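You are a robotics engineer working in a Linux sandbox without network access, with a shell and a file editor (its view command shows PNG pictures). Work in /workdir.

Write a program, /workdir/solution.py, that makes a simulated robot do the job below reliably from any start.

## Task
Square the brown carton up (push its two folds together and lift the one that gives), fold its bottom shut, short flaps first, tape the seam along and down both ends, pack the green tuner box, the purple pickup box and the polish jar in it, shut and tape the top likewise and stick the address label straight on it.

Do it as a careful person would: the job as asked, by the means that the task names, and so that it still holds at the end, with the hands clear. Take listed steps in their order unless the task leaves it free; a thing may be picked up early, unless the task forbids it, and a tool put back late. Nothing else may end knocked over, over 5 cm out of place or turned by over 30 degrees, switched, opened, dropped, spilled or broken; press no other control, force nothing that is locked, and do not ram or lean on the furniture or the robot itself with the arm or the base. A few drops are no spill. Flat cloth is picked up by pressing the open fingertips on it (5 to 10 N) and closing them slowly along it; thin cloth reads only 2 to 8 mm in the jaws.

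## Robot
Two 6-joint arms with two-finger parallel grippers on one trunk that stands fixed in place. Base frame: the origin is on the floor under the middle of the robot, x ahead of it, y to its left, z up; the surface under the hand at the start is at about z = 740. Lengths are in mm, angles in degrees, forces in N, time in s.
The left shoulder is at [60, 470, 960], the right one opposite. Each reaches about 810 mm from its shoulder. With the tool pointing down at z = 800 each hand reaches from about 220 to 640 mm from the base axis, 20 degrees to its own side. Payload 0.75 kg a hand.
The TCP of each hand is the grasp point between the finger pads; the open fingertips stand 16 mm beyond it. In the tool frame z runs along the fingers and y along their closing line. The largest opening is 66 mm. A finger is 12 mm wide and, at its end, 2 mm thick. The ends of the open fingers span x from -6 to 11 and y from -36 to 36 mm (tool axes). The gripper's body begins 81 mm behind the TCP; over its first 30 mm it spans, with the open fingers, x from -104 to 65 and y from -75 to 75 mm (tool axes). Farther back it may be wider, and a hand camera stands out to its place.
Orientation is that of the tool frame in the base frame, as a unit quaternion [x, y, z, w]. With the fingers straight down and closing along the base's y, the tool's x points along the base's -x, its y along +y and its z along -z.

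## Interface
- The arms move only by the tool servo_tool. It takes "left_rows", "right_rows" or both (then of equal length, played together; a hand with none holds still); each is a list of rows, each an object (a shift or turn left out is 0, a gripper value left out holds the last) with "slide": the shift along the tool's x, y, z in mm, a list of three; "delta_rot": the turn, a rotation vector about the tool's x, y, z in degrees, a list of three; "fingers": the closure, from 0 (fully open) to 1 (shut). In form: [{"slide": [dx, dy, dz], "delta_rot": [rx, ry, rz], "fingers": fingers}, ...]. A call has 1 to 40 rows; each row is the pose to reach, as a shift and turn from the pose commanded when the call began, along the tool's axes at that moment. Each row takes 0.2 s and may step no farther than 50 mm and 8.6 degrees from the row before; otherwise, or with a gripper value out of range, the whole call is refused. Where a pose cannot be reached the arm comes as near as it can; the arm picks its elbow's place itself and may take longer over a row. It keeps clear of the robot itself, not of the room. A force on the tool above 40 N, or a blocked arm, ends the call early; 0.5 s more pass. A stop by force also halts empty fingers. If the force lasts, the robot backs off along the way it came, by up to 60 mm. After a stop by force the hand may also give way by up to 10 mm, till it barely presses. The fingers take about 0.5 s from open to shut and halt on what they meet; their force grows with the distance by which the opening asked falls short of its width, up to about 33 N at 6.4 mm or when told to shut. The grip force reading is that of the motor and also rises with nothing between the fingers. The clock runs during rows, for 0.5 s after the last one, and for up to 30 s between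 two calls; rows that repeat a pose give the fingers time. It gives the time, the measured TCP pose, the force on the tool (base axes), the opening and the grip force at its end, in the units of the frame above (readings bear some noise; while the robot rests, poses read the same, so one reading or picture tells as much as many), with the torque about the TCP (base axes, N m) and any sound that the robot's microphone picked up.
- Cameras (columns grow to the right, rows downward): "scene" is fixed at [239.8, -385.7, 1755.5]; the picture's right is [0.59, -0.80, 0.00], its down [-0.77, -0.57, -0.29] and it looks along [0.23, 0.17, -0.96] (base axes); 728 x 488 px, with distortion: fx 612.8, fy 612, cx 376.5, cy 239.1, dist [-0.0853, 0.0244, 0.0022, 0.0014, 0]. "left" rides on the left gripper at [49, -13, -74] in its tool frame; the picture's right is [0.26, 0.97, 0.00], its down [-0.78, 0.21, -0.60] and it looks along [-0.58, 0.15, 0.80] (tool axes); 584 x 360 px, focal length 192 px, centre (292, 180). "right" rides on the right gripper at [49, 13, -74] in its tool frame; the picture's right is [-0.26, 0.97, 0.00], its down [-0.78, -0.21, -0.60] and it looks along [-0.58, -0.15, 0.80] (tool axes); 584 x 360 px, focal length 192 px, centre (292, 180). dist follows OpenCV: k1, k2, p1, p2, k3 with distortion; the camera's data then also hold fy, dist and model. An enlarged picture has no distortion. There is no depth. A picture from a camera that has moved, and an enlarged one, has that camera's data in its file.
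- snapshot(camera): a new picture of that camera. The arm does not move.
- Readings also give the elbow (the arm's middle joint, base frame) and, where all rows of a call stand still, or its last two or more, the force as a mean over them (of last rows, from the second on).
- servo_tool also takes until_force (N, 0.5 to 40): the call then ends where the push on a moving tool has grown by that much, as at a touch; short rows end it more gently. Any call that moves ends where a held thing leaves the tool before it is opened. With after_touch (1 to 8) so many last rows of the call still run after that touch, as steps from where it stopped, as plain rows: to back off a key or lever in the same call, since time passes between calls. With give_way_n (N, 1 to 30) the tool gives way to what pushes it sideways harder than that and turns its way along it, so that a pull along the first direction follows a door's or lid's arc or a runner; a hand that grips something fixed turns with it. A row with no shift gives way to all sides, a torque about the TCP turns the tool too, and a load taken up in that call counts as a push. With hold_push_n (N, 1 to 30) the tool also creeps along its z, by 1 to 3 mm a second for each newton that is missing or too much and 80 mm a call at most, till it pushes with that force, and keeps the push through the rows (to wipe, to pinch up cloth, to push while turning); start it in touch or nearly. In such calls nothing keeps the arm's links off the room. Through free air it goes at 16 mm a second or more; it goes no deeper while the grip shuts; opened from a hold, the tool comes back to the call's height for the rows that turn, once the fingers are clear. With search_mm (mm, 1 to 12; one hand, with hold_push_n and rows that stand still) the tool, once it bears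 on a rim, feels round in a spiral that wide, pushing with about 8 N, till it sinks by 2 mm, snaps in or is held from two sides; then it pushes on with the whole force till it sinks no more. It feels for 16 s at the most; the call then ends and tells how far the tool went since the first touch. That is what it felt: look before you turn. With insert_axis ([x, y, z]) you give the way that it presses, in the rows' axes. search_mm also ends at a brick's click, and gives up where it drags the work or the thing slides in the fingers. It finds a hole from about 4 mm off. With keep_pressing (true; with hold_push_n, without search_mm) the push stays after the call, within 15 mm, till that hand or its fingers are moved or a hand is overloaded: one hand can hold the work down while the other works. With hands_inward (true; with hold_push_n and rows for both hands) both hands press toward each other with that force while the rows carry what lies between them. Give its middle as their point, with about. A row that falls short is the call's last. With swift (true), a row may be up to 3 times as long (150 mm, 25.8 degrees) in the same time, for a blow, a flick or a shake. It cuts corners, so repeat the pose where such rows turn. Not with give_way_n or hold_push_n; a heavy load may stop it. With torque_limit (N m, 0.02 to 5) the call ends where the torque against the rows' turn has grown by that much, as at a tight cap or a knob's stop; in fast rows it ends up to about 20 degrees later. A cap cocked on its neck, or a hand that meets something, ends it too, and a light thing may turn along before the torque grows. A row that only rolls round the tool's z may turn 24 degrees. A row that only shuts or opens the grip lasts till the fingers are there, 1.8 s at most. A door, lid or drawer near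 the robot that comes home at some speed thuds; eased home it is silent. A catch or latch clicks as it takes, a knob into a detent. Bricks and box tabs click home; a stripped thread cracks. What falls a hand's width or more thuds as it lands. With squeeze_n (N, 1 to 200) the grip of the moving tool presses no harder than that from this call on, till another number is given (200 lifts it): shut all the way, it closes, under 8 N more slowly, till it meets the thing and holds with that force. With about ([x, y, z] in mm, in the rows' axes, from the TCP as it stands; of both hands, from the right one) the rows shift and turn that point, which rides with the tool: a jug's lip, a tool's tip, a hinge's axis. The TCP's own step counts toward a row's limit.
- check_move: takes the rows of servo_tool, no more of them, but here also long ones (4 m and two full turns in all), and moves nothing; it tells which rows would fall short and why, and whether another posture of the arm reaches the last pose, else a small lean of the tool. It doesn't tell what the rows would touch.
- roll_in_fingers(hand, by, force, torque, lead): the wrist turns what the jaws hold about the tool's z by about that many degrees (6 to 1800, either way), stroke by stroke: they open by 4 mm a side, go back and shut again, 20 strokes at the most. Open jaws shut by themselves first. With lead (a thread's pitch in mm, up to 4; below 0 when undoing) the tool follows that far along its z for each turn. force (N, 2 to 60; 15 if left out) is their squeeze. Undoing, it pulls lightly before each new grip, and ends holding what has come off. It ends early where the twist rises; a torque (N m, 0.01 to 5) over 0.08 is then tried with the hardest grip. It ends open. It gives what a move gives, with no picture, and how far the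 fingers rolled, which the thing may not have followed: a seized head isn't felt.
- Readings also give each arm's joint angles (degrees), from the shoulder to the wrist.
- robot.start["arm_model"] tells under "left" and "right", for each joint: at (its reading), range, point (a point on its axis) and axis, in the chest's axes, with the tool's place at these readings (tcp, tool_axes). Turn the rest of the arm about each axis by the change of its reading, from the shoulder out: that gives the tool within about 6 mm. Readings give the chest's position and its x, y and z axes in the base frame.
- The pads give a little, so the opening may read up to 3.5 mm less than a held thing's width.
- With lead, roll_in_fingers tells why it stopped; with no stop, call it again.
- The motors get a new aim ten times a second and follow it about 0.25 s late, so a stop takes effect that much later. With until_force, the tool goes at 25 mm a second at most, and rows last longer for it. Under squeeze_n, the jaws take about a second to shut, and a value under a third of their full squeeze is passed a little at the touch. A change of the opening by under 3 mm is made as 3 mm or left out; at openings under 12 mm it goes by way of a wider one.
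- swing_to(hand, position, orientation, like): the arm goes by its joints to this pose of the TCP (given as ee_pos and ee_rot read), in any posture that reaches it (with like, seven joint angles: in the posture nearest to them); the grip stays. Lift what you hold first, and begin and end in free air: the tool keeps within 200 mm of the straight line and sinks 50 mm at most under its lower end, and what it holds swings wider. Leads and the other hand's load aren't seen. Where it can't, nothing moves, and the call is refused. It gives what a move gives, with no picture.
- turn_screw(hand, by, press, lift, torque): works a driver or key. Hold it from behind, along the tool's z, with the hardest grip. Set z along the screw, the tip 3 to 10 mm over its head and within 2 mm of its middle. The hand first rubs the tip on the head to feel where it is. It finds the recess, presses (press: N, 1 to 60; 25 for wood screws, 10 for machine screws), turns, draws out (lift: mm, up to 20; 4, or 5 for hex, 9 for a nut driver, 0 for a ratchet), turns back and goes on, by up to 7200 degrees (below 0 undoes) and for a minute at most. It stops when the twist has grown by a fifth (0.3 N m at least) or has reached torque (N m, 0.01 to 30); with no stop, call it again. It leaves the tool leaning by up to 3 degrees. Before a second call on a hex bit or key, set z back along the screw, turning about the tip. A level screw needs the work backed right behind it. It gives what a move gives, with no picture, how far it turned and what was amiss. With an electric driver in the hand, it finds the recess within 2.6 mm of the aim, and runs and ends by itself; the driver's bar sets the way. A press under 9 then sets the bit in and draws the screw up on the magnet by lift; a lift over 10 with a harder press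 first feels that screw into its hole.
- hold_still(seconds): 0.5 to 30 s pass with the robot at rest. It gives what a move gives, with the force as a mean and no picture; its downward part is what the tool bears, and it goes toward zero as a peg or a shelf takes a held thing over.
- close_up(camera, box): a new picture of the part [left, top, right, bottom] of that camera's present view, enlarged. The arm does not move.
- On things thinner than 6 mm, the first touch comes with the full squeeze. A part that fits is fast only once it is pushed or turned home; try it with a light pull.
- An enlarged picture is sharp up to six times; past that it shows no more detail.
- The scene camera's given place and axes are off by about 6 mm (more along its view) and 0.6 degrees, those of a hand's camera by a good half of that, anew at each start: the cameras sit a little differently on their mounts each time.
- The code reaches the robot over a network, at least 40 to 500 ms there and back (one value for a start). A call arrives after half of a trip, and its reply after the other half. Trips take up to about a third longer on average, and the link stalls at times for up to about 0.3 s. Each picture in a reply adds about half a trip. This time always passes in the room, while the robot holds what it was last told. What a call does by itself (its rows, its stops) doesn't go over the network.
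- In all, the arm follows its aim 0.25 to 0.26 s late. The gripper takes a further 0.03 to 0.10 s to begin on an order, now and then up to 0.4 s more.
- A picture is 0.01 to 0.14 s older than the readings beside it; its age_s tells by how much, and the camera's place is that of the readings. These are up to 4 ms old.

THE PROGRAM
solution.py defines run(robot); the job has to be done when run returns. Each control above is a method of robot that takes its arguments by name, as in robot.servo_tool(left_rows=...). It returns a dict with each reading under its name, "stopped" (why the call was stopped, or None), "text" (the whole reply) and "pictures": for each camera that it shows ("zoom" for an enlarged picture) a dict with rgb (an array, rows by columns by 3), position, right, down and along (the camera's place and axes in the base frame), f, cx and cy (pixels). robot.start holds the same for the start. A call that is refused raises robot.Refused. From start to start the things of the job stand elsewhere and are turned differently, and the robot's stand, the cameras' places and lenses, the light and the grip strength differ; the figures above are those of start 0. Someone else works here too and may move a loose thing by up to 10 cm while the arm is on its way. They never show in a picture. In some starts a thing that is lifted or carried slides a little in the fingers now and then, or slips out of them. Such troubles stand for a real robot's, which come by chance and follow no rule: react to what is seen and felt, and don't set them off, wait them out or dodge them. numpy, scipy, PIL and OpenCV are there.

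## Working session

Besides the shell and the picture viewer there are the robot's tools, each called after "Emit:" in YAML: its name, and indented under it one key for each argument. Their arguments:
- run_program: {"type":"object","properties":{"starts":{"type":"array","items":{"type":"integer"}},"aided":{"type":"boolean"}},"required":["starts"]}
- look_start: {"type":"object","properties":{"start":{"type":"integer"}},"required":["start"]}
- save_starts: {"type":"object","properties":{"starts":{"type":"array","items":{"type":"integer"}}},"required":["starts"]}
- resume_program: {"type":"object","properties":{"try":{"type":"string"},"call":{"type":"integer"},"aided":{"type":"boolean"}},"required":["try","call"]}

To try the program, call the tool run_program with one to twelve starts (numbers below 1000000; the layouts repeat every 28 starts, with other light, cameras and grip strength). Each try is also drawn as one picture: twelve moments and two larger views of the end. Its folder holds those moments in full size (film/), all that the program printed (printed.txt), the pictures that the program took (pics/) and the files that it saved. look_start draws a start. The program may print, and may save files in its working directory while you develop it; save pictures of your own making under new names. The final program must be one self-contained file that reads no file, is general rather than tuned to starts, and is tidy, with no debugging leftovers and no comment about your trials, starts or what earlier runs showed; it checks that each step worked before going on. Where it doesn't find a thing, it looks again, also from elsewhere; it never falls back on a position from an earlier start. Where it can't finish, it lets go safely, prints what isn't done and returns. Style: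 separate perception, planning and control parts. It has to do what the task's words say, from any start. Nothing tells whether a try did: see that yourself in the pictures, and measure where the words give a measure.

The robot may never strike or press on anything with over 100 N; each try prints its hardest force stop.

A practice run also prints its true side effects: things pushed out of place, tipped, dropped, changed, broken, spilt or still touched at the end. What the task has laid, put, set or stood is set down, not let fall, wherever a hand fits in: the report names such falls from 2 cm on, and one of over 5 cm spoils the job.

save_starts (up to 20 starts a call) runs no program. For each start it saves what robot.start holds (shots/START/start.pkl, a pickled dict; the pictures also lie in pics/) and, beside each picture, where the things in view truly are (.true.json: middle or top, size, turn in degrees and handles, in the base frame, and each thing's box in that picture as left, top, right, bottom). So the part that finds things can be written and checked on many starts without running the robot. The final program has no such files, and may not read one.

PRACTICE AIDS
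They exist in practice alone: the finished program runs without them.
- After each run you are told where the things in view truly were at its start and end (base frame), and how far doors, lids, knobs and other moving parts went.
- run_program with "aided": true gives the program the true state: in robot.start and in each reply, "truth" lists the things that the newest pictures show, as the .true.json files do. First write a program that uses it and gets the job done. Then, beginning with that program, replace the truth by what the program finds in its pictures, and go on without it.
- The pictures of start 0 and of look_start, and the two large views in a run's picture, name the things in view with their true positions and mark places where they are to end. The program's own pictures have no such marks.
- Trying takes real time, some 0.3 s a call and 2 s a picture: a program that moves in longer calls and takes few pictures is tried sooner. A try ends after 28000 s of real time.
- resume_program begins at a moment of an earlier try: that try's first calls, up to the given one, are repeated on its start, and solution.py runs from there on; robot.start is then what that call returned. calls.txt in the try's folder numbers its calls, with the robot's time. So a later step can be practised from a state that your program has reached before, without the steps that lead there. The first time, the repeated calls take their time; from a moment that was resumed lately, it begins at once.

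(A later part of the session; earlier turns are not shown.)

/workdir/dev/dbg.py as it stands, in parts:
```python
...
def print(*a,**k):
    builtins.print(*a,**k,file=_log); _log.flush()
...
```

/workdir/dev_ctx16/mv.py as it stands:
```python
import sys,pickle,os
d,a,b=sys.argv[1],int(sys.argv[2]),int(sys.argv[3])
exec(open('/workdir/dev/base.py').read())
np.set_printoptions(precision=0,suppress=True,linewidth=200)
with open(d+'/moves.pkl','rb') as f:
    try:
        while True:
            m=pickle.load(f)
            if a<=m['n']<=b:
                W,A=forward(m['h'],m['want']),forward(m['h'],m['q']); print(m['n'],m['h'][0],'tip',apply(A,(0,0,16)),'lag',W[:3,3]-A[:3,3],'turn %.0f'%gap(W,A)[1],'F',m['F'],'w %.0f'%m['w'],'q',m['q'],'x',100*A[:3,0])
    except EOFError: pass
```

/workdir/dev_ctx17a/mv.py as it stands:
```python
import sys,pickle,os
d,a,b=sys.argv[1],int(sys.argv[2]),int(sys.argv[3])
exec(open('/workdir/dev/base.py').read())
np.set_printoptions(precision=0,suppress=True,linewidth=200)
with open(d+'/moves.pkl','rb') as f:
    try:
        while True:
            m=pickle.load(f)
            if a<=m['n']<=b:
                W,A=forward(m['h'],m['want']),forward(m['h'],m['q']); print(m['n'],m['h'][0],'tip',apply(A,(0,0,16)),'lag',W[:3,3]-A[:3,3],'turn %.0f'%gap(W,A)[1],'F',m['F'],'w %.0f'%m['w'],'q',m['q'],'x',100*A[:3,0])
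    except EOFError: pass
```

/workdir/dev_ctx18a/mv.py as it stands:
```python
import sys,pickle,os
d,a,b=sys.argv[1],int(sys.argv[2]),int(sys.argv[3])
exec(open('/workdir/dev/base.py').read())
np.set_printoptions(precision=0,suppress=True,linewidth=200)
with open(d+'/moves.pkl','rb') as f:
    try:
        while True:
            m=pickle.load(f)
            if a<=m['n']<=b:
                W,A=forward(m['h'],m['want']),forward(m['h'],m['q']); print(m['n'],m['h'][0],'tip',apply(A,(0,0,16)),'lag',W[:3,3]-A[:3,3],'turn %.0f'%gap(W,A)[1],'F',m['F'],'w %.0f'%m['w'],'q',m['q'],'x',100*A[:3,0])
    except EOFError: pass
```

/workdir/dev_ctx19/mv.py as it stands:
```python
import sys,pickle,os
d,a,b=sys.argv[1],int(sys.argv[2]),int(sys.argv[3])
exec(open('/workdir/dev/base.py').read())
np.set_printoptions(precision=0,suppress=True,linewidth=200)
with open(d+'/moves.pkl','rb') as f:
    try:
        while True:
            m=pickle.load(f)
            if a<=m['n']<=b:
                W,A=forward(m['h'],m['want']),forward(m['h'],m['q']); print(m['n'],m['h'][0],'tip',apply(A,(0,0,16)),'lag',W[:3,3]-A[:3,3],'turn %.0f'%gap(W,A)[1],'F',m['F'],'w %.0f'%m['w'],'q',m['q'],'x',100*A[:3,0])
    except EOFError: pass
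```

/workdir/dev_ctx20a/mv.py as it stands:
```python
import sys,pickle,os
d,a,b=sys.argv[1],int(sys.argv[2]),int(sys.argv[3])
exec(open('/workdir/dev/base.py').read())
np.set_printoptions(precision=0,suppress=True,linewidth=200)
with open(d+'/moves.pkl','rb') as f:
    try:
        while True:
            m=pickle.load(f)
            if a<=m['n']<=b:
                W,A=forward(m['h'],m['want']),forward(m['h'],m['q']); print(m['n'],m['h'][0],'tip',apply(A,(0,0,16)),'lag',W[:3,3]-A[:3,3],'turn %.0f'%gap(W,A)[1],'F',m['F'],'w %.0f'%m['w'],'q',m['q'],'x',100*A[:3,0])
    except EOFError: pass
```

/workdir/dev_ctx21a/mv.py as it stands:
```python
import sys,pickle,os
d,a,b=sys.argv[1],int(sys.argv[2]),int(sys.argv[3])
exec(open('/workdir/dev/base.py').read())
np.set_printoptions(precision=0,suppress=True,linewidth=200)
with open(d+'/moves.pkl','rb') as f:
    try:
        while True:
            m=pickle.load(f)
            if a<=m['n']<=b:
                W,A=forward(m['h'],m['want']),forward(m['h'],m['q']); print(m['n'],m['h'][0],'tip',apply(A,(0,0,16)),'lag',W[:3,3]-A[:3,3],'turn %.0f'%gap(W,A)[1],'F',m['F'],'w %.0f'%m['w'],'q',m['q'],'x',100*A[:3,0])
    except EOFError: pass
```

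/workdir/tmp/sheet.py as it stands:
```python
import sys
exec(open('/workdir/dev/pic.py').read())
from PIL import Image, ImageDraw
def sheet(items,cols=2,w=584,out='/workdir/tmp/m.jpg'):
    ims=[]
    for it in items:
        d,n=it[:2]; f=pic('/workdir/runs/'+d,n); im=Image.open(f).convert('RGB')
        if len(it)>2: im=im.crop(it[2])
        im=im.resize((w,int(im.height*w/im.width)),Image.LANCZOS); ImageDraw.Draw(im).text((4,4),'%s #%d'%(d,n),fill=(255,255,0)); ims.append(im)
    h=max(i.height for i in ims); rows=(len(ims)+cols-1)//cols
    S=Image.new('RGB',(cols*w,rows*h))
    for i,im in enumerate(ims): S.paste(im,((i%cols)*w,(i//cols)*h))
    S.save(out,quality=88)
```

```bash
cd /workdir; cat runs/103_start50/log.txt | cut -c1-220; python3 dev/mv.py runs/103_start50 52 175 | cut -c1-150 | awk '{n=$1} (n<100 || n>150)'
```

```text
plan reach the purple p (0,0,26 0) 0.0
plan reach the purple p (0,0,26 0) 0.0
plan reach the purple p (0,0,26 0) 0.0
[put] #50 t=225 | L 8,85,901 lag 2,-3,2 F 0,1,-6 w 66 q 98,11,103,0,66,97
size (90.0, 38.0, 52.0)
     ~ x_tipped done #51 t=225 cpu 1: C 500,-168,742 y-115.0 t0; wall 2
plan find room for the  435,-140,740 1.2
plan slide the carton 0,-85,26 0.0
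   see #57 0.72 498,-171,-26,2,0,0,1,2 err -2,-3,-1,0
   see #71 0.73 491,-151,-27,2,-1,0,1,2 err -2,-3,-1,0
plan find room for the  435,-140,740 1.7
plan slide the carton 0,-180,26 0.0
   see #76 0.75 493,-150,-27,2,-1,-1,0,2 err 0,-2,-1,0
   nearest left 2,2 58,49,89,175,7,7
   nearest left 4,4 58,48,89,175,7,8
   nearest left 5,6 59,48,90,175,7,10
   nearest left 7,8 59,48,90,175,7,11
   nearest left 7,8 59,48,90,175,7,11
   nearest left 3,4 59,47,90,175,6,11
   nearest left 7,7 59,45,91,175,5,11
   nearest left 7,8 59,40,95,175,4,11
   nearest left 7,8 60,35,100,175,3,12
   nearest left 7,8 60,29,103,175,1,12
   see #99 0.72 468,-142,-10,2,-1,1,0,2 err -2,-2,-1,0
plan square the carton ((-75 0) 75) 1.7
   see #104 0.68 0.68 0.67 465,-141,-8,2,0,2,0,4 err -5,-1,1,0
[bend_corners] #144 t=420 | R 417,-295,920 lag 0,1,2 F 11,4,-2 w 66
     ~  C 461,-201,742 y-102.0 t0; wall 84
[lift_fold] #147 t=424 | L 422,90,1152 lag 0,-1,2 F -12,9,-10 w 0 | R 413,-315,991 lag 0,1,1 F 0,1,-8 w 66
     ~  C 460,-201,742 y-102.0 t0; wall 72
   see #153 0.72 457,-204,-13,72,1,0,-1,0 err -3,-3,-1,0
     ~ square_up done #154 t=431 cpu 28: C 460,-201,742 y-102.0 t0; wall 72
plan stand the carton u ((390 -170 40) (1 50 5 0)) 0.1
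   see #160 0.68 0.68 0.67 456,-204,-13,73,1,1,-1,0 err -4,-3,-1,1
   see #169 0.67 0.67 0.67 506,-231,-26,58,1,0,-1,1 err -4,-4,-1,0
FAILED stand_up #169 Trouble('no way to square the carton') best:1094 < best:2753 < lift_fold:1955 < g:2744 < square_up:2006
     ~ end C 510,-227,742 y-115.0 t0; wall 58; Blrfb 1,0,-,0
[end] #170 t=469 | L 405,90,1168 lag 4,0,-8 F 3,-2,1 w 0 | R 414,-501,1117 lag 1,-1,3 F 12,-6,4 w 46
52 l tip [ 424.   29. 1042.] lag [ 1. -1.  0.] turn 0 F [-12.  10.  -4.] w 66 q [ 42.  20.  73.  27.  58. -46.] x [-14.  76. -63.]
53 r tip [ 463. -250.  861.] lag [-3.  2. -6.] turn 1 F [-12.  -6.   0.] w 66 q [29. 26. 89. -1. 64. 55.] x [-90.  44.  -1.]
58 r tip [ 460. -247.  760.] lag [-0. -0. -0.] turn 0 F [4. 1. 3.] w 66 q [29. 36. 93.  0. 50. 56.] x [-89.  45.  -0.]
59 r tip [ 460. -247.  757.] lag [ 0.  0. -0.] turn 0 F [4. 2. 4.] w 66 q [29. 37. 93.  0. 50. 56.] x [-89.  45.  -0.]
60 r tip [ 460. -247.  754.] lag [ 0. -0. -0.] turn 0 F [3. 2. 4.] w 66 q [29. 37. 93.  0. 50. 56.] x [-89.  45.  -0.]
61 r tip [ 460. -247.  752.] lag [ 1. -0. -1.] turn 0 F [4. 1. 4.] w 66 q [29. 37. 93.  0. 49. 56.] x [-89.  45.  -0.]
62 r tip [ 459. -247.  750.] lag [ 1.  0. -2.] turn 0 F [3. 1. 6.] w 66 q [29. 37. 94.  0. 49. 56.] x [-89.  45.  -0.]
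63 r tip [ 459. -248.  750.] lag [ 1.  0. -5.] turn 0 F [-4. -3. 10.] w 66 q [29. 37. 94.  0. 49. 56.] x [-89.  45.  -0.]
64 r tip [ 460. -248.  750.] lag [ 1.  0. -5.] turn 0 F [ 2. -0. 13.] w 66 q [29. 37. 94.  0. 49. 56.] x [-89.  45.  -0.]
65 r tip [ 438. -227.  750.] lag [-3.  2. -5.] turn 1 F [12.  3.  3.] w 66 q [33. 36. 96. -0. 47. 33.] x [-100.   -0.   -1.]
66 r tip [ 435. -223.  750.] lag [-0. -2. -5.] turn 1 F [13.  6.  1.] w 66 q [33. 36. 96.  0. 47. 33.] x [-100.   -1.   -1.]
67 r tip [ 434. -223.  854.] lag [ 1. -2.  1.] turn 1 F [-1. -1. -7.] w 66 q [33. 25. 92.  0. 63. 33.] x [-100.   -1.    0.]
68 r tip [ 398. -499. 1041.] lag [ 1. -1.  1.] turn 0 F [10. -6.  2.] w 66 q [ -27.   -0.  100.   37.   93. -109.] x [-14. -76. -63.]
72 l tip [ 417.   48. 1040.] lag [-0. -0.  2.] turn 0 F [ 12. -11.   4.] w 66 q [ 41.  16.  78.  28.  57. -49.] x [-13.  77. -63.]
73 r tip [ 408. -312.  856.] lag [ 1.  0. -1.] turn 0 F [2. 1. 5.] w 66 q [ 24.  14. 109.   0.  57.  51.] x [-89.  45.   0.]
77 r tip [ 408. -312.  761.] lag [ 1. -0. -1.] turn 0 F [3. 1. 4.] w 66 q [ 25.  26. 113.  -0.  41.  51.] x [-89.  45.  -0.]
78 r tip [ 409. -312.  758.] lag [ 1. -0. -1.] turn 0 F [3. 2. 4.] w 66 q [ 25.  26. 113.  -0.  41.  51.] x [-89.  45.  -0.]
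79 r tip [ 408. -312.  755.] lag [ 1. -0. -1.] turn 0 F [-0.  1.  5.] w 66 q [ 25.  27. 113.  -0.  40.  51.] x [-89.  45.   0.]
80 r tip [ 407. -312.  751.] lag [2. 0. 0.] turn 0 F [ 0. -0.  4.] w 66 q [ 25.  28. 113.  -0.  40.  51.] x [-89.  45.   0.]
81 r tip [ 408. -312.  748.] lag [ 2.  0. -0.] turn 0 F [ 0. -0.  5.] w 66 q [ 25.  28. 113.  -0.  39.  51.] x [-89.  45.   0.]
82 r tip [ 408. -311.  747.] lag [ 1. -0. -2.] turn 0 F [-2. -1. 10.] w 66 q [ 25.  28. 113.  -0.  39.  51.] x [-89.  45.  -0.]
83 r tip [ 409. -311.  747.] lag [ 1. -0. -5.] turn 0 F [-4. -2. 20.] w 66 q [ 25.  28. 113.  -0.  39.  51.] x [-89.  45.  -0.]
84 r tip [ 409. -311.  747.] lag [ 0. -0. -5.] turn 1 F [-1. -0. 24.] w 66 q [ 25.  28. 113.  -0.  39.  51.] x [-89.  45.  -0.]
85 l tip [458. -19. 848.] lag [ 2.  0. -2.] turn 1 F [ 2. -2.  3.] w 0 q [42. 40. 84. 68. 29. 91.] x [ 14. -62.  77.]
86 l tip [468. -62. 762.] lag [ 1. -1. -1.] turn 0 F [-9.  9.  7.] w 0 q [45. 56. 70. 72. 26. 88.] x [ 15. -62.  77.]
87 l tip [470. -63. 761.] lag [-0.  1. -3.] turn 0 F [-10.  10.   7.] w 0 q [45. 57. 70. 72. 26. 88.] x [ 14. -62.  77.]
88 l tip [470. -64. 760.] lag [-0.  2. -5.] turn 1 F [-5.  6.  6.] w 0 q [45. 57. 69. 73. 25. 87.] x [ 14. -62.  77.]
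89 l tip [471. -65. 760.] lag [-1.  2. -8.] turn 1 F [-8.  8.  8.] w 0 q [45. 57. 69. 73. 25. 87.] x [ 14. -62.  77.]
90 l tip [472. -65. 760.] lag [-2.  3. -8.] turn 1 F [0. 1. 8.] w 0 q [45. 57. 69. 74. 25. 86.] x [ 14. -62.  78.]
91 r tip [ 435. -319.  747.] lag [-0. -1. -5.] turn 1 F [-15.  -3.  18.] w 66 q [ 22.  31. 108.   0.  41.  23.] x [-100.    1.   -0.]
91 l tip [380. -70. 759.] lag [-0.  1. -6.] turn 1 F [ 6. -9. -4.] w 0 q [ 59.  47.  90. 175.   7.  10.] x [ 41. -51.  75.]
92 r tip [ 436. -319.  747.] lag [-1. -1. -5.] turn 0 F [-14.  -1.  18.] w 66 q [ 22.  31. 108.   0.  42.  22.] x [-100.    1.   -0.]
92 l tip [375. -72. 759.] lag [ 4.  3. -7.] turn 1 F [  4. -10.  -1.] w 0 q [ 60.  47.  90. 173.   7.  13.] x [ 41. -51.  75.]
93 r tip [ 434. -323.  854.] lag [1. 3. 1.] turn 0 F [-3. -2. -7.] w 66 q [ 22.  17. 104.  -0.  58.  22.] x [-100.   -0.   -0.]
94 l tip [351. -35. 847.] lag [0. 0. 0.] turn 1 F [  6. -11.  -6.] w 0 q [ 60.  29. 103. 173.   2.  13.] x [ 41. -51.  75.]
95 r tip [ 399. -499. 1040.] lag [ 0. -1.  2.] turn 0 F [ 1.  1. -8.] w 66 q [ -27.    0.  100.   37.   93. -110.] x [-14. -76. -63.]
96 l tip [ 401.   52. 1041.] lag [-1. -2.  1.] turn 0 F [ 0. -1. -7.] w 0 q [ 42.  13.  82.  28.  55. -48.] x [-14.  77. -63.]
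155 l tip [ 408.   88. 1159.] lag [1. 1. 1.] turn 0 F [ 0.  1. -6.] w 0 q [ 38.  12.  62.  26.  77. -42.] x [-13.  77. -63.]
157 r tip [336. -53. 968.] lag [ 0.  2. -1.] turn 0 F [1. 3. 4.] w 46 q [ 82.  37.  89. -83.  91. 126.] x [  -8.    2. -100.]
161 r tip [ 384. -106.  880.] lag [-0.  1. -3.] turn 0 F [-2.  0. -0.] w 46 q [ 74.  43. 100. -89.  85. 143.] x [  -8.    2. -100.]
162 r tip [ 385. -106.  880.] lag [-1.  1. -3.] turn 0 F [-1. -4.  1.] w 0 q [ 74.  43. 100. -89.  85. 143.] x [  -8.    2. -100.]
163 r tip [ 385. -107.  881.] lag [-1.  1. -3.] turn 0 F [-2. -4.  1.] w 46 q [ 74.  43. 100. -89.  85. 143.] x [  -8.    2. -100.]
164 r tip [337. -52. 879.] lag [-1.  1. -2.] turn 0 F [ -1. -12.   5.] w 46 q [ 82.  49.  88. -83.  90. 137.] x [  -8.    2. -100.]
166 r tip [ 414. -501. 1117.] lag [ 1. -1.  3.] turn 0 F [12. -6.  4.] w 46 q [ -27.    2.   82.   39.  105. -100.] x [-14. -76. -63.]
```

View /workdir/runs/103_start50/film.png

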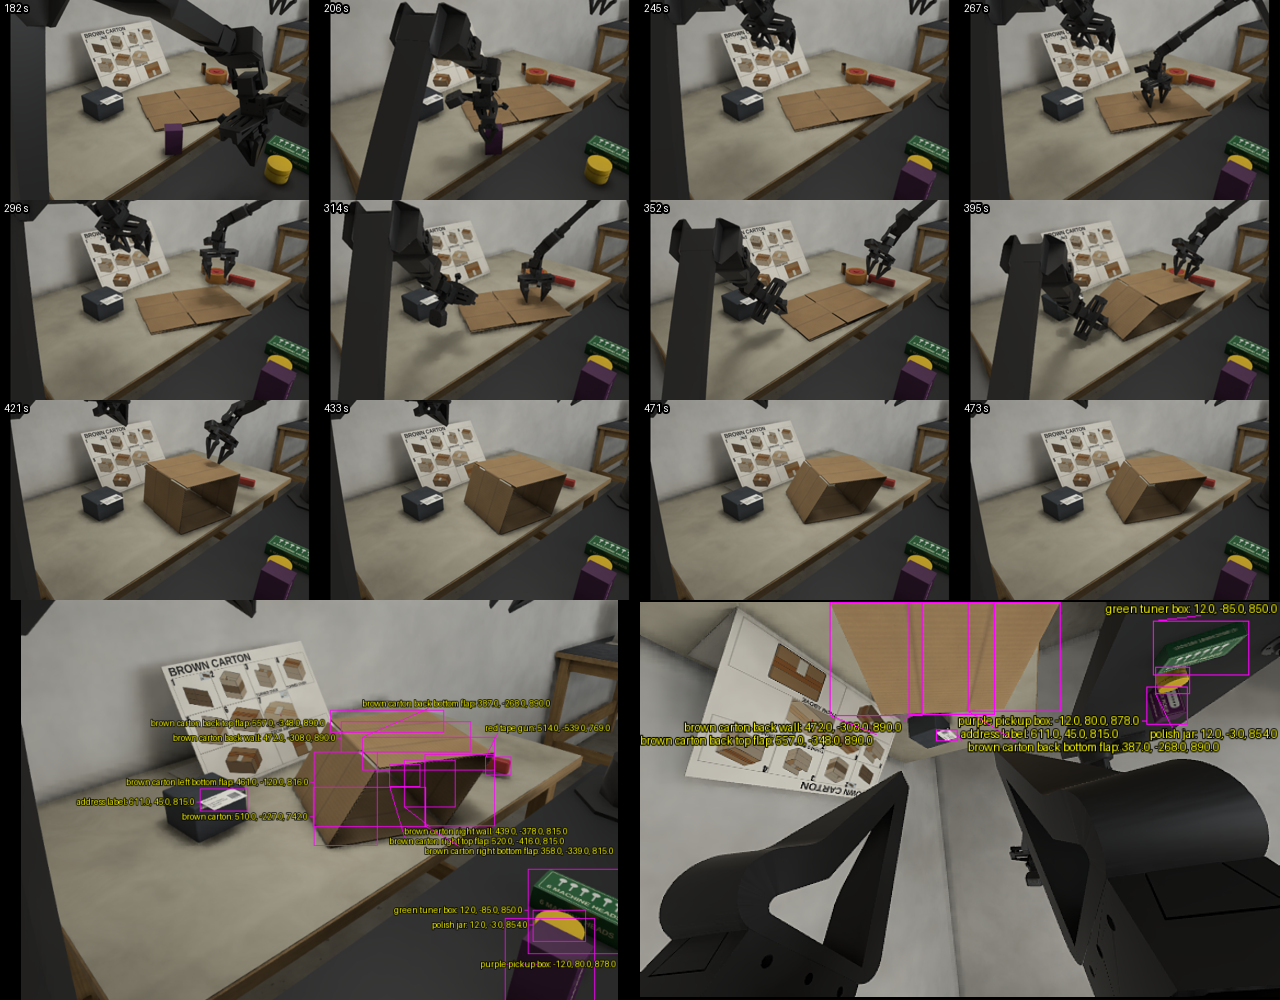

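```bash
cd /workdir; python3 -c "
exec(open('/workdir/tmp/sheet.py').read())
d='103_start50'
calls=[l.split() for l in open('runs/'+d+'/calls.txt').read().split('\n') if l[:1].isdigit()]
s=[int(c[0]) for c in calls if c[-1]=='snapshot']; print(s[-14:]); print([' '.join(c) for c in calls[-22:]])
sheet([(d,n) for n in s[-7:-1]],3,584)"; grep -n "" runs/097_start22/log.txt | sed -n '/square_up done/,$p' | cut -c1-150 | head; python3 dev/mv.py runs/097_start22 180 205 | cut -c1-150; grep -n "" runs/099_start54/log.txt | sed -n '/square_up done/,/stand_up done/p' | cut -c1-150
```

```text
[146, 187, 190, 193, 194, 195, 196, 200, 201, 202, 209, 210, 211, 212]
['191 429.5 s servo_tool', '192 431.1 s servo_tool', '193 431.5 s snapshot', '194 432.0 s snapshot', '195 432.6 s snapshot', '196 433.3 s snapshot', '197 435.8 s servo_tool', '198 444.8 s servo_tool', '199 445.9 s servo_tool', '200 446.3 s snapshot', '201 446.9 s snapshot', '202 447.5 s snapshot', '203 452.2 s servo_tool', '204 453.9 s servo_tool', '205 455.8 s servo_tool', '206 458.1 s servo_tool', '207 467.2 s servo_tool', '208 469.2 s servo_tool', '209 469.6 s snapshot', '210 470.2 s snapshot', '211 470.8 s snapshot', '212 472.5 s snapshot']
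34:     ~ square_up done #201 t=397 cpu 66: C 468,-198,742 y-114.0 t0; wall 70
35:plan stand the carton u ((360 -230 40) (1 50 20 0)) 0.2
36:   see #205 0.73 464,-203,-25,70,-1,1,1,0 err -4,-5,-1,0
37:   see #214 0.68 0.68 0.68 510,-225,-36,53,0,0,2,0 err -4,-5,-1,0
38:plan stand the carton u ((350 -230 20) (-1 15 28 0)) 0.3
39:   see #219 0.56 0.56 0.56 510,-225,-36,53,0,0,2,-3 err -4,-5,-1,0
40:   see #228 0.77 510,-225,-36,31,1,1,2,-1 err -4,-5,-1,0
41:plan stand the carton u ((350 -230 20) (-1 15 28 0)) 0.3
42:   see #233 0.67 0.67 0.67 510,-225,-36,31,1,1,2,-1 err -4,-5,-1,0
43:   note 234 right hand out of reach, approached as far as the arm can: row 15 (row 15: the arm would meet the robot's body; short by 4.0 mm and 0.0
180 r tip [ 368. -357.  756.] lag [2. 2. 3.] turn 0 F [-10.  -6.   5.] w 66 q [  6.  18. 137.  63.  24. -29.] x [-92.  39.   0.]
181 r tip [ 369. -355.  756.] lag [2. 3. 3.] turn 1 F [-12.  -8.   4.] w 66 q [  7.  18. 137.  62.  24. -28.] x [-92.  39.   0.]
182 r tip [ 369. -354.  755.] lag [3. 5. 4.] turn 1 F [-13. -11.   4.] w 66 q [  7.  19. 137.  62.  24. -27.] x [-92.  39.   0.]
183 r tip [ 380. -337.  837.] lag [ 2. 13.  6.] turn 1 F [ -8. -19.  -7.] w 66 q [ 10.   5. 132.  36.  35.   5.] x [-92.  39.  -0.]
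183 l tip [529.  -3. 744.] lag [-16.  -9. -12.] turn 2 F [-8. 14. 12.] w 0 q [36. 61. 59. 51. 38. 10.] x [-99. -15.  -1.]
184 r tip [ 437. -194.  924.] lag [-1.  0. -4.] turn 0 F [-8. -8.  5.] w 66 q [ 29.  11. 103.  21.  47.  40.] x [-92.  39.  -0.]
185 l tip [532.  -1. 748.] lag [-3. -2. -1.] turn 1 F [ 16. -11. -10.] w 0 q [36. 61. 59. 51. 38.  9.] x [-99. -16.  -2.]
186 l tip [510. -65. 750.] lag [-10.  -7.  -3.] turn 1 F [-15.  16.   6.] w 0 q [43. 66. 47. 42. 38. 25.] x [-99. -17.  -2.]
186 r tip [ 410. -265.  924.] lag [-2.  1. -4.] turn 1 F [8. 2. 3.] w 66 q [ 21.   1. 116.  25.  46.  30.] x [-92.  39.  -1.]
187 r tip [ 412. -259.  924.] lag [-2.  2. -4.] turn 1 F [-4. -6. 16.] w 65 q [ 22.   2. 115.  24.  46.  30.] x [-92.  39.  -1.]
188 l tip [507. -60. 768.] lag [-2. -0. -1.] turn 0 F [ 16. -15.  -8.] w 0 q [42. 63. 50. 42. 38. 24.] x [-99. -15.  -2.]
189 l tip [ 428.   82. 1122.] lag [ 1. -1.  2.] turn 0 F [ 14. -10.   6.] w 0 q [ 36.  15.  65.  27.  72. -45.] x [-13.  77. -63.]
190 r tip [ 453. -154.  876.] lag [ 0. -0. -4.] turn 0 F [-4. -4.  5.] w 66 q [33. 21. 98. 21. 41. 42.] x [-92.  39.  -0.]
191 r tip [ 401. -279.  924.] lag [-0. -1. -0.] turn 0 F [ 8.  5. -0.] w 66 q [ 19.  -0. 118.  25.  47.  27.] x [-92.  39.   0.]
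193 r tip [ 394. -300.  990.] lag [-1.  2.  4.] turn 0 F [-1.  1. -8.] w 66 q [ 16.  -7. 112.  22.  61.  30.] x [-92.  39.   1.]
194 l tip [ 432.   91. 1152.] lag [ 0. -1.  2.] turn 0 F [-13.   8. -10.] w 0 q [ 35.  16.  58.  27.  78. -44.] x [-14.  76. -63.]
196 r tip [ 428. -468. 1122.] lag [ 1. -1.  2.] turn 0 F [-11.   5.  -8.] w 66 q [-21.   2.  82.  39. 102. -95.] x [-14. -76. -63.]
197 l tip [ 428.   80. 1122.] lag [1. 1. 2.] turn 0 F [ 15. -10.   8.] w 0 q [ 37.  15.  65.  27.  72. -45.] x [-14.  76. -63.]
202 r tip [385. -33. 964.] lag [ 1.  0. -1.] turn 0 F [ -5. -18.   1.] w 46 q [ 75.  45.  62. -68.  93. 110.] x [-31.  15. -94.]
30:     ~ square_up done #174 t=348 cpu 61: C 458,-273,742 y-92.0 t0; wall 70
31:plan stand the carton u ((390 -170 40) (1 50 5 0)) 0.3
32:   see #180 0.92 455,-274,-2,70,0,0,0,0 err -3,-1,0,0
33:   see #190 0.91 396,-160,49,81,-1,1,-1,1 err -4,-2,0,0
34:     ~ stand_up done #191 t=388 cpu 2: C 332,-215,876 y-41.0 t90; wall 80; Blrfb 0,0,1,0
```

View /workdir/tmp/m.jpg

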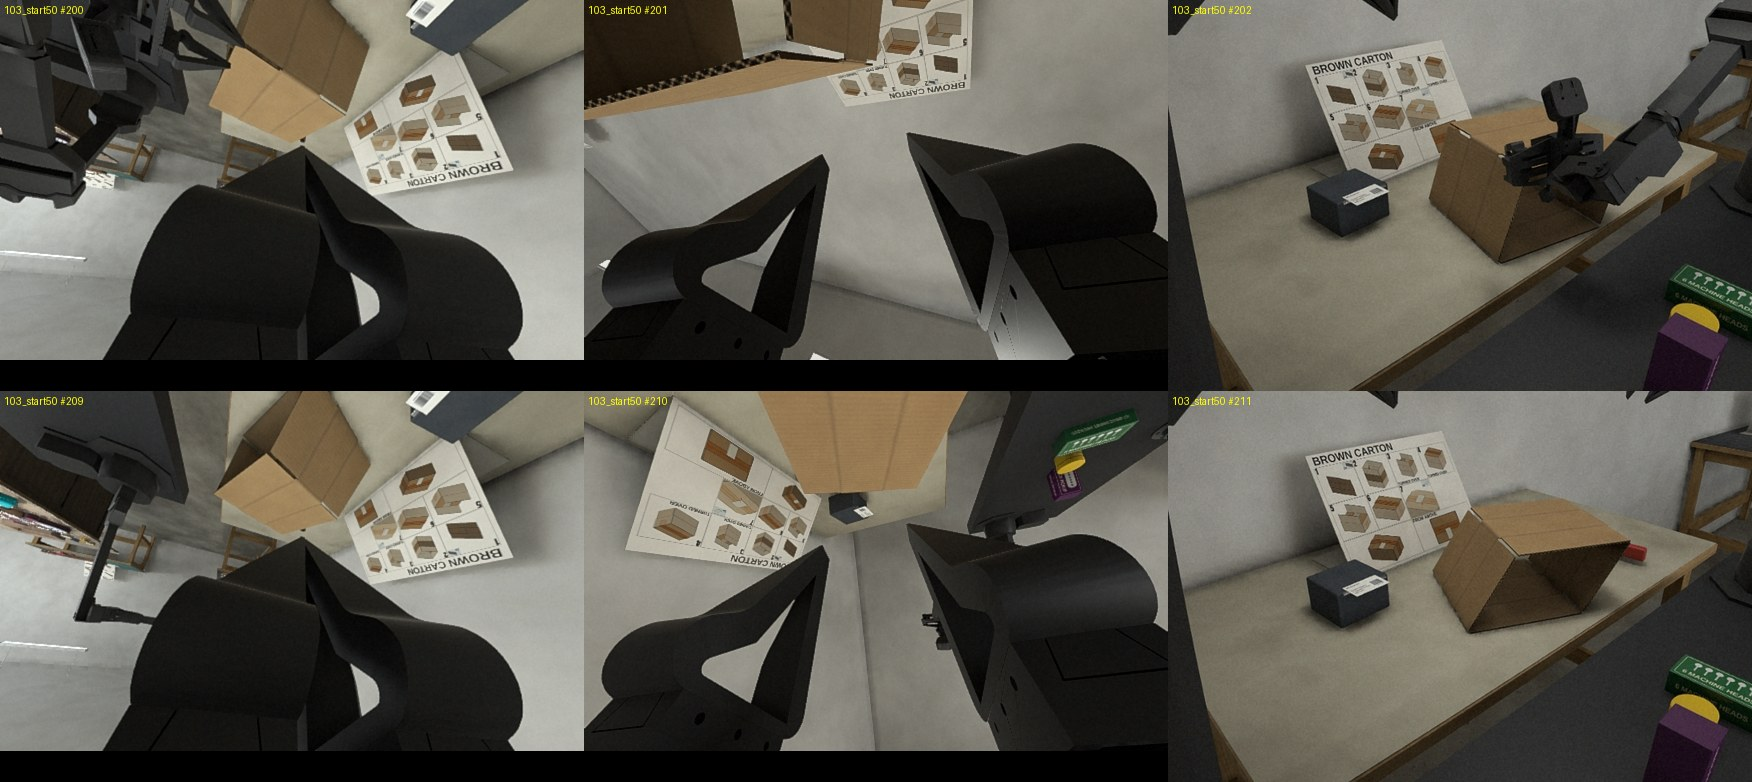

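```bash
cd /workdir; grep -n "def " dev/job.py; wc dev/*.py
```

```text
15:    def __init__(self, robot):
24:    def carton(self):
27:    def blocks(self, *without):
30:    def travel(self, hand, T, fingers=None, then=(), without=()):
52:    def holds(self, hand, width):
55:    def carry(self, hand, thing, width, T, then):
66:    def look_at(self, hand, point, distance=330.0, turn=0.0):
75:    def look_for(self, hand, thing, middle, reach):
84:    def find_fallen(self, hand, thing, middle):
91:    def see(self, hand, thing):
98:    def survey(self):
120:    def pick(self, hand, thing, options):
151:    def lift(self, hand, width, path):
162:    def release(self, hand, closure):
168:    def put(self, hand, T, closure=0.0):
178:    def store(self, thing, spot):
192:    def clear_table(self):
201:    def face(self, hand, azimuth, down, avoid=()):
209:    def watch(self, *hands):
214:    def see_carton(self, flaps=3.0, others=()):
233:    def follow_carton(self, *hiding):
242:    def slide(self, F, grasps):
264:    def slide_flat(self):
275:    def slide_back(self):
284:    def lift_fold(self, force):
309:            def lift(*angles):
322:    def bend_corners(self, F, slide, rise):
336:    def square_up(self):
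347:    def stand_up(self):
377:    def take_flap(self, hand, side, plan, start=FROM_ABOVE):
381:        def on_it(away):
399:    def leave_flap(self, hand, way=FROM_ABOVE):
404:    def take_right(self, spot, blocks=()):
408:        def moved():
413:        def plan():
425:    def spread(self, hand, side, grasp):
430:    def open_flap(self, side):
437:    def pull_square(self, there, grasp, right):
445:    def move_to_work(self):
456:    def turn_flap(self, hand, H, grasp, rows, **options):
461:    def fold_right(self, grasp):
469:    def press_down(self, hand, T, force, most, aside=0 * Z):
477:    def ease_off(self, hand):
483:    def pin_right(self, pin):
496:    def fold_left(self, grasp):
514:    def bend_back(self, grasp):
531:    def take_over(self, grasp):
546:    def hand_over(self, low, pin, high):
560:    def flatten(self, hand, H, grasp, rows, force):
568:    def fold_long(self, H, back, front):
580:    def close_flaps(self):
606:    def pick_gun(self):
625:    def take_gun(self, U):
634:    def return_gun(self, home):
648:    def see_gun(self, U):
662:    def heard(self, sound):
665:    def roll(self, U, rows, step=6.0):
676:    def roller(self, U):
679:    def feel_wall(self, U, row, slack):
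690:    def start_tape(self, U):
705:    def climb_on(self, U):
715:    def climb_off(self, U):
731:    def end_tape(self, U):
749:    def hold_seam(self):
759:    def steady(self, point, way):
768:    def lay_tape(self):
785:    def tape(self):
799:    def turn_over(self):
829:    def set_in(self, thing, spot, grasp, turn):
833:        def way_in(aside):
851:    def pack(self):
871:    def see_label(self, F):
874:    def take_label(self):
900:    def dab(self, F, way, points):
906:    def label(self):
939:    def let_go(self):
   378   1924  14211 dev/base.py
   253   1157   8617 dev/base_old.py
    26     71   1550 dev/bird.py
    27     88   1311 dev/camerr.py
   174    714  10478 dev/dbg.py
    15     30    621 dev/dry_more.py
    18     33    853 dev/e1.py
     6      9    241 dev/e2.py
    11     29    600 dev/e3.py
    12     31    632 dev/e4.py
    35    101   2038 dev/e5.py
    18     62   1963 dev/e6.py
    23     59   1421 dev/e7.py
    16     62   1285 dev/e8.py
     6     27    385 dev/ed.py
   210   1441  11807 dev/eye.py
   229   1587  11940 dev/find.py
    48    150   3009 dev/fitcam.py
    27    117   1831 dev/fitcam2.py
    32     93   1680 dev/fitj.py
    30    100   1604 dev/fitj2.py
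    86    555   3881 dev/geo.py
    20     96   1573 dev/gun0.py
    23     44   1351 dev/gungeo.py
   948   5888  51556 dev/job.py
    16     76    976 dev/lay.py
    19    106    995 dev/main.py
    19     86   1137 dev/mont.py
    11     22    544 dev/mv.py
     7     35    372 dev/pic.py
   567   4387  28805 dev/plan.py
    10     30    617 dev/plat.py
     8     32    612 dev/q.py
   184   1016   7156 dev/shape.py
   104    382   6698 dev/sq.py
    14     84    987 dev/sum.py
    49    181   2907 dev/t1.py
    37    141   1914 dev/t10.py
    30    121   1771 dev/t2.py
    26     94   1590 dev/t3.py
    13     58   1028 dev/t4.py
    21     84   1245 dev/t5.py
    20     88   1178 dev/t6.py
    13     39    659 dev/t7.py
    22     49   1202 dev/t8.py
    39    125   2177 dev/t9.py
    11     89    935 dev/tapes.py
    13     40    719 dev/viewcal.py
     9     39    361 dev/x.py
     7     14    316 dev/x2.py
  3940  21886 203339 total
```

```bash
cd /workdir; grep -n "def " dev/plan.py; cat dev/main.py
```

```text
1:def grasps_of(name, tilts=(-30, -15, 0, 15, 30)):
9:def item_points(length, width, height):
13:def way_up(hand, T, held, blocks):
19:def above(T, height=105.0):
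24:def pick_cost(hand, T, blocks):
28:def jaws_level(R):
34:def stop_pose(F, azimuth, flip):
40:def notch_pose(F, corner, preload=0.0, rise=0.0):
47:def lying(F, corner):
51:def edge_points(solids):
55:def room_for(carton, blocks):
66:def stop_cost(F, way, blocks):
72:def overbend_cost(F, slide, blocks):
78:def squarings(F, blocks):
86:def plan_flat(here, blocks, bother):
90:    def cost(F):
100:def plan_sliding(here, F, point):
106:def plan_swivelling(here, F, blocks):
108:    def cost(grasp):
117:def tipped(F, W, angle):
127:def tipping_pose(F, W, angle, grasp, back=0.0, turn=0.0):
133:def tipping_path(F, W, grasp):
138:def standing(spot, z=Carton.BOTTOM_UP):
142:def plan_tipping(F, blocks):
144:    def cost(option):
155:def fingertip_pose(P, R, toward):
160:def reaching(U, point, way, toward=-Z):
165:def on_flap(H, angle, height, along=0.0):
170:def flap_pose(H, grasp, angle, turn, opening=CARD, height=62.0):
178:def fold_stages(pinched, end):
185:def flap_block(carton, side, angle=0.0, depth=80.0):
190:def short_fold_cost(carton, grasp, blocks):
214:def spreading(lean):
220:def body_block(carton):
224:def crease_torque(angle, length):
229:def lever_pose(H, grasp, turn, opening=22.0):
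234:def left_push(H, grasp, angle, radius=39.0, opening=40.0):
239:def low_pinch(H, grasp, angle, opening=CARD, back=0.0):
245:def back_flap_path(carton, grasp):
252:def back_flap_cost(carton, grasp, blocks):
259:def high_pinch(H, grasp, angle, turn, opening=CARD):
265:def front_flap_path(carton, grasp):
270:def front_flap_cost(carton, grasp, blocks):
276:def plan_spreading(hand, carton, side, blocks):
280:    def cost(grasp):
291:def holding_cost(carton, grasp, blocks):
297:def pin_path(carton, pin):
302:def plan_pin(carton, blocks):
305:    def cost(pin):
314:def plan_high_pinch(carton, pin, blocks):
317:    def cost(grasp):
343:def plan_gun(F, grasp):
348:    def cost(turn):
355:def gun_pose(U, x, z, lean, grasp=GUN_GRASP):
362:def gun_path(U, rows, grasp=GUN_GRASP):
366:def bent_strain(path):
375:def tape_cost(carton):
379:def pressing_cost(carton):
383:def plan_steadying(carton, blocks):
389:    def cost(option):
399:def plan_work(z, blocks, near):
401:    def cost(spot):
417:def carrying(M, hand, slope, roll):
425:def turning_over(start, middle, end, sense):
438:def carrying_path(rows, hand, first, last, roll):
445:def plan_turning(carton, blocks):
451:    def hand_cost(rows, hand, grasp):
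457:    def plan(spot, sense):
475:def wall_blocks(carton):
480:def packed_frame(carton, spot, turn):
485:def packing_path(T):
489:def packing_cost(hand, T, blocks):
494:def packings(hand, carton, name, spot, blocks):
511:def label_pose(F, pinch, slope, back=0.0, up=0.0):
517:def peeling_path(F, pinch, slope):
521:def laying_path(F, pinch, slope):
529:def label_place(carton, shift):
533:def plan_label(feeder, carton, blocks):
537:    def taking(pinch, slope):
541:    def laying(pinch, slope, shift):
546:    def plan(pinch):
559:def plan_dabbing(F, laid):
563:    def cost(way):
STEPS = [(Job.survey, 'finding the things'), (Job.clear_table, 'making room'), (Job.square_up, 'squaring the carton up'),
         (Job.stand_up, 'standing it up'), (Job.close_flaps, 'folding its bottom shut'), (Job.tape, 'taping its bottom'),
         (Job.turn_over, 'turning it over'), (Job.pack, 'packing'), (Job.close_flaps, 'folding its top shut'),
         (Job.tape, 'taping its top'), (Job.label, 'sticking the label on')]


def run(robot):
    job = Job(robot)
    for i, (step, _) in enumerate(STEPS):
        try:
            step(job)
        except (Trouble, ValueError, robot.Refused) as trouble:
            job.flaws.append('%s (%s)' % (', '.join(words for _, words in STEPS[i:]), trouble))
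            try:
                job.let_go()
            except (Trouble, robot.Refused) as other:
                job.flaws.append('letting go (%s)' % other)
            break
    print('Not done: ' + '; '.join(job.flaws) if job.flaws else 'The carton is packed, taped and labelled.')
```

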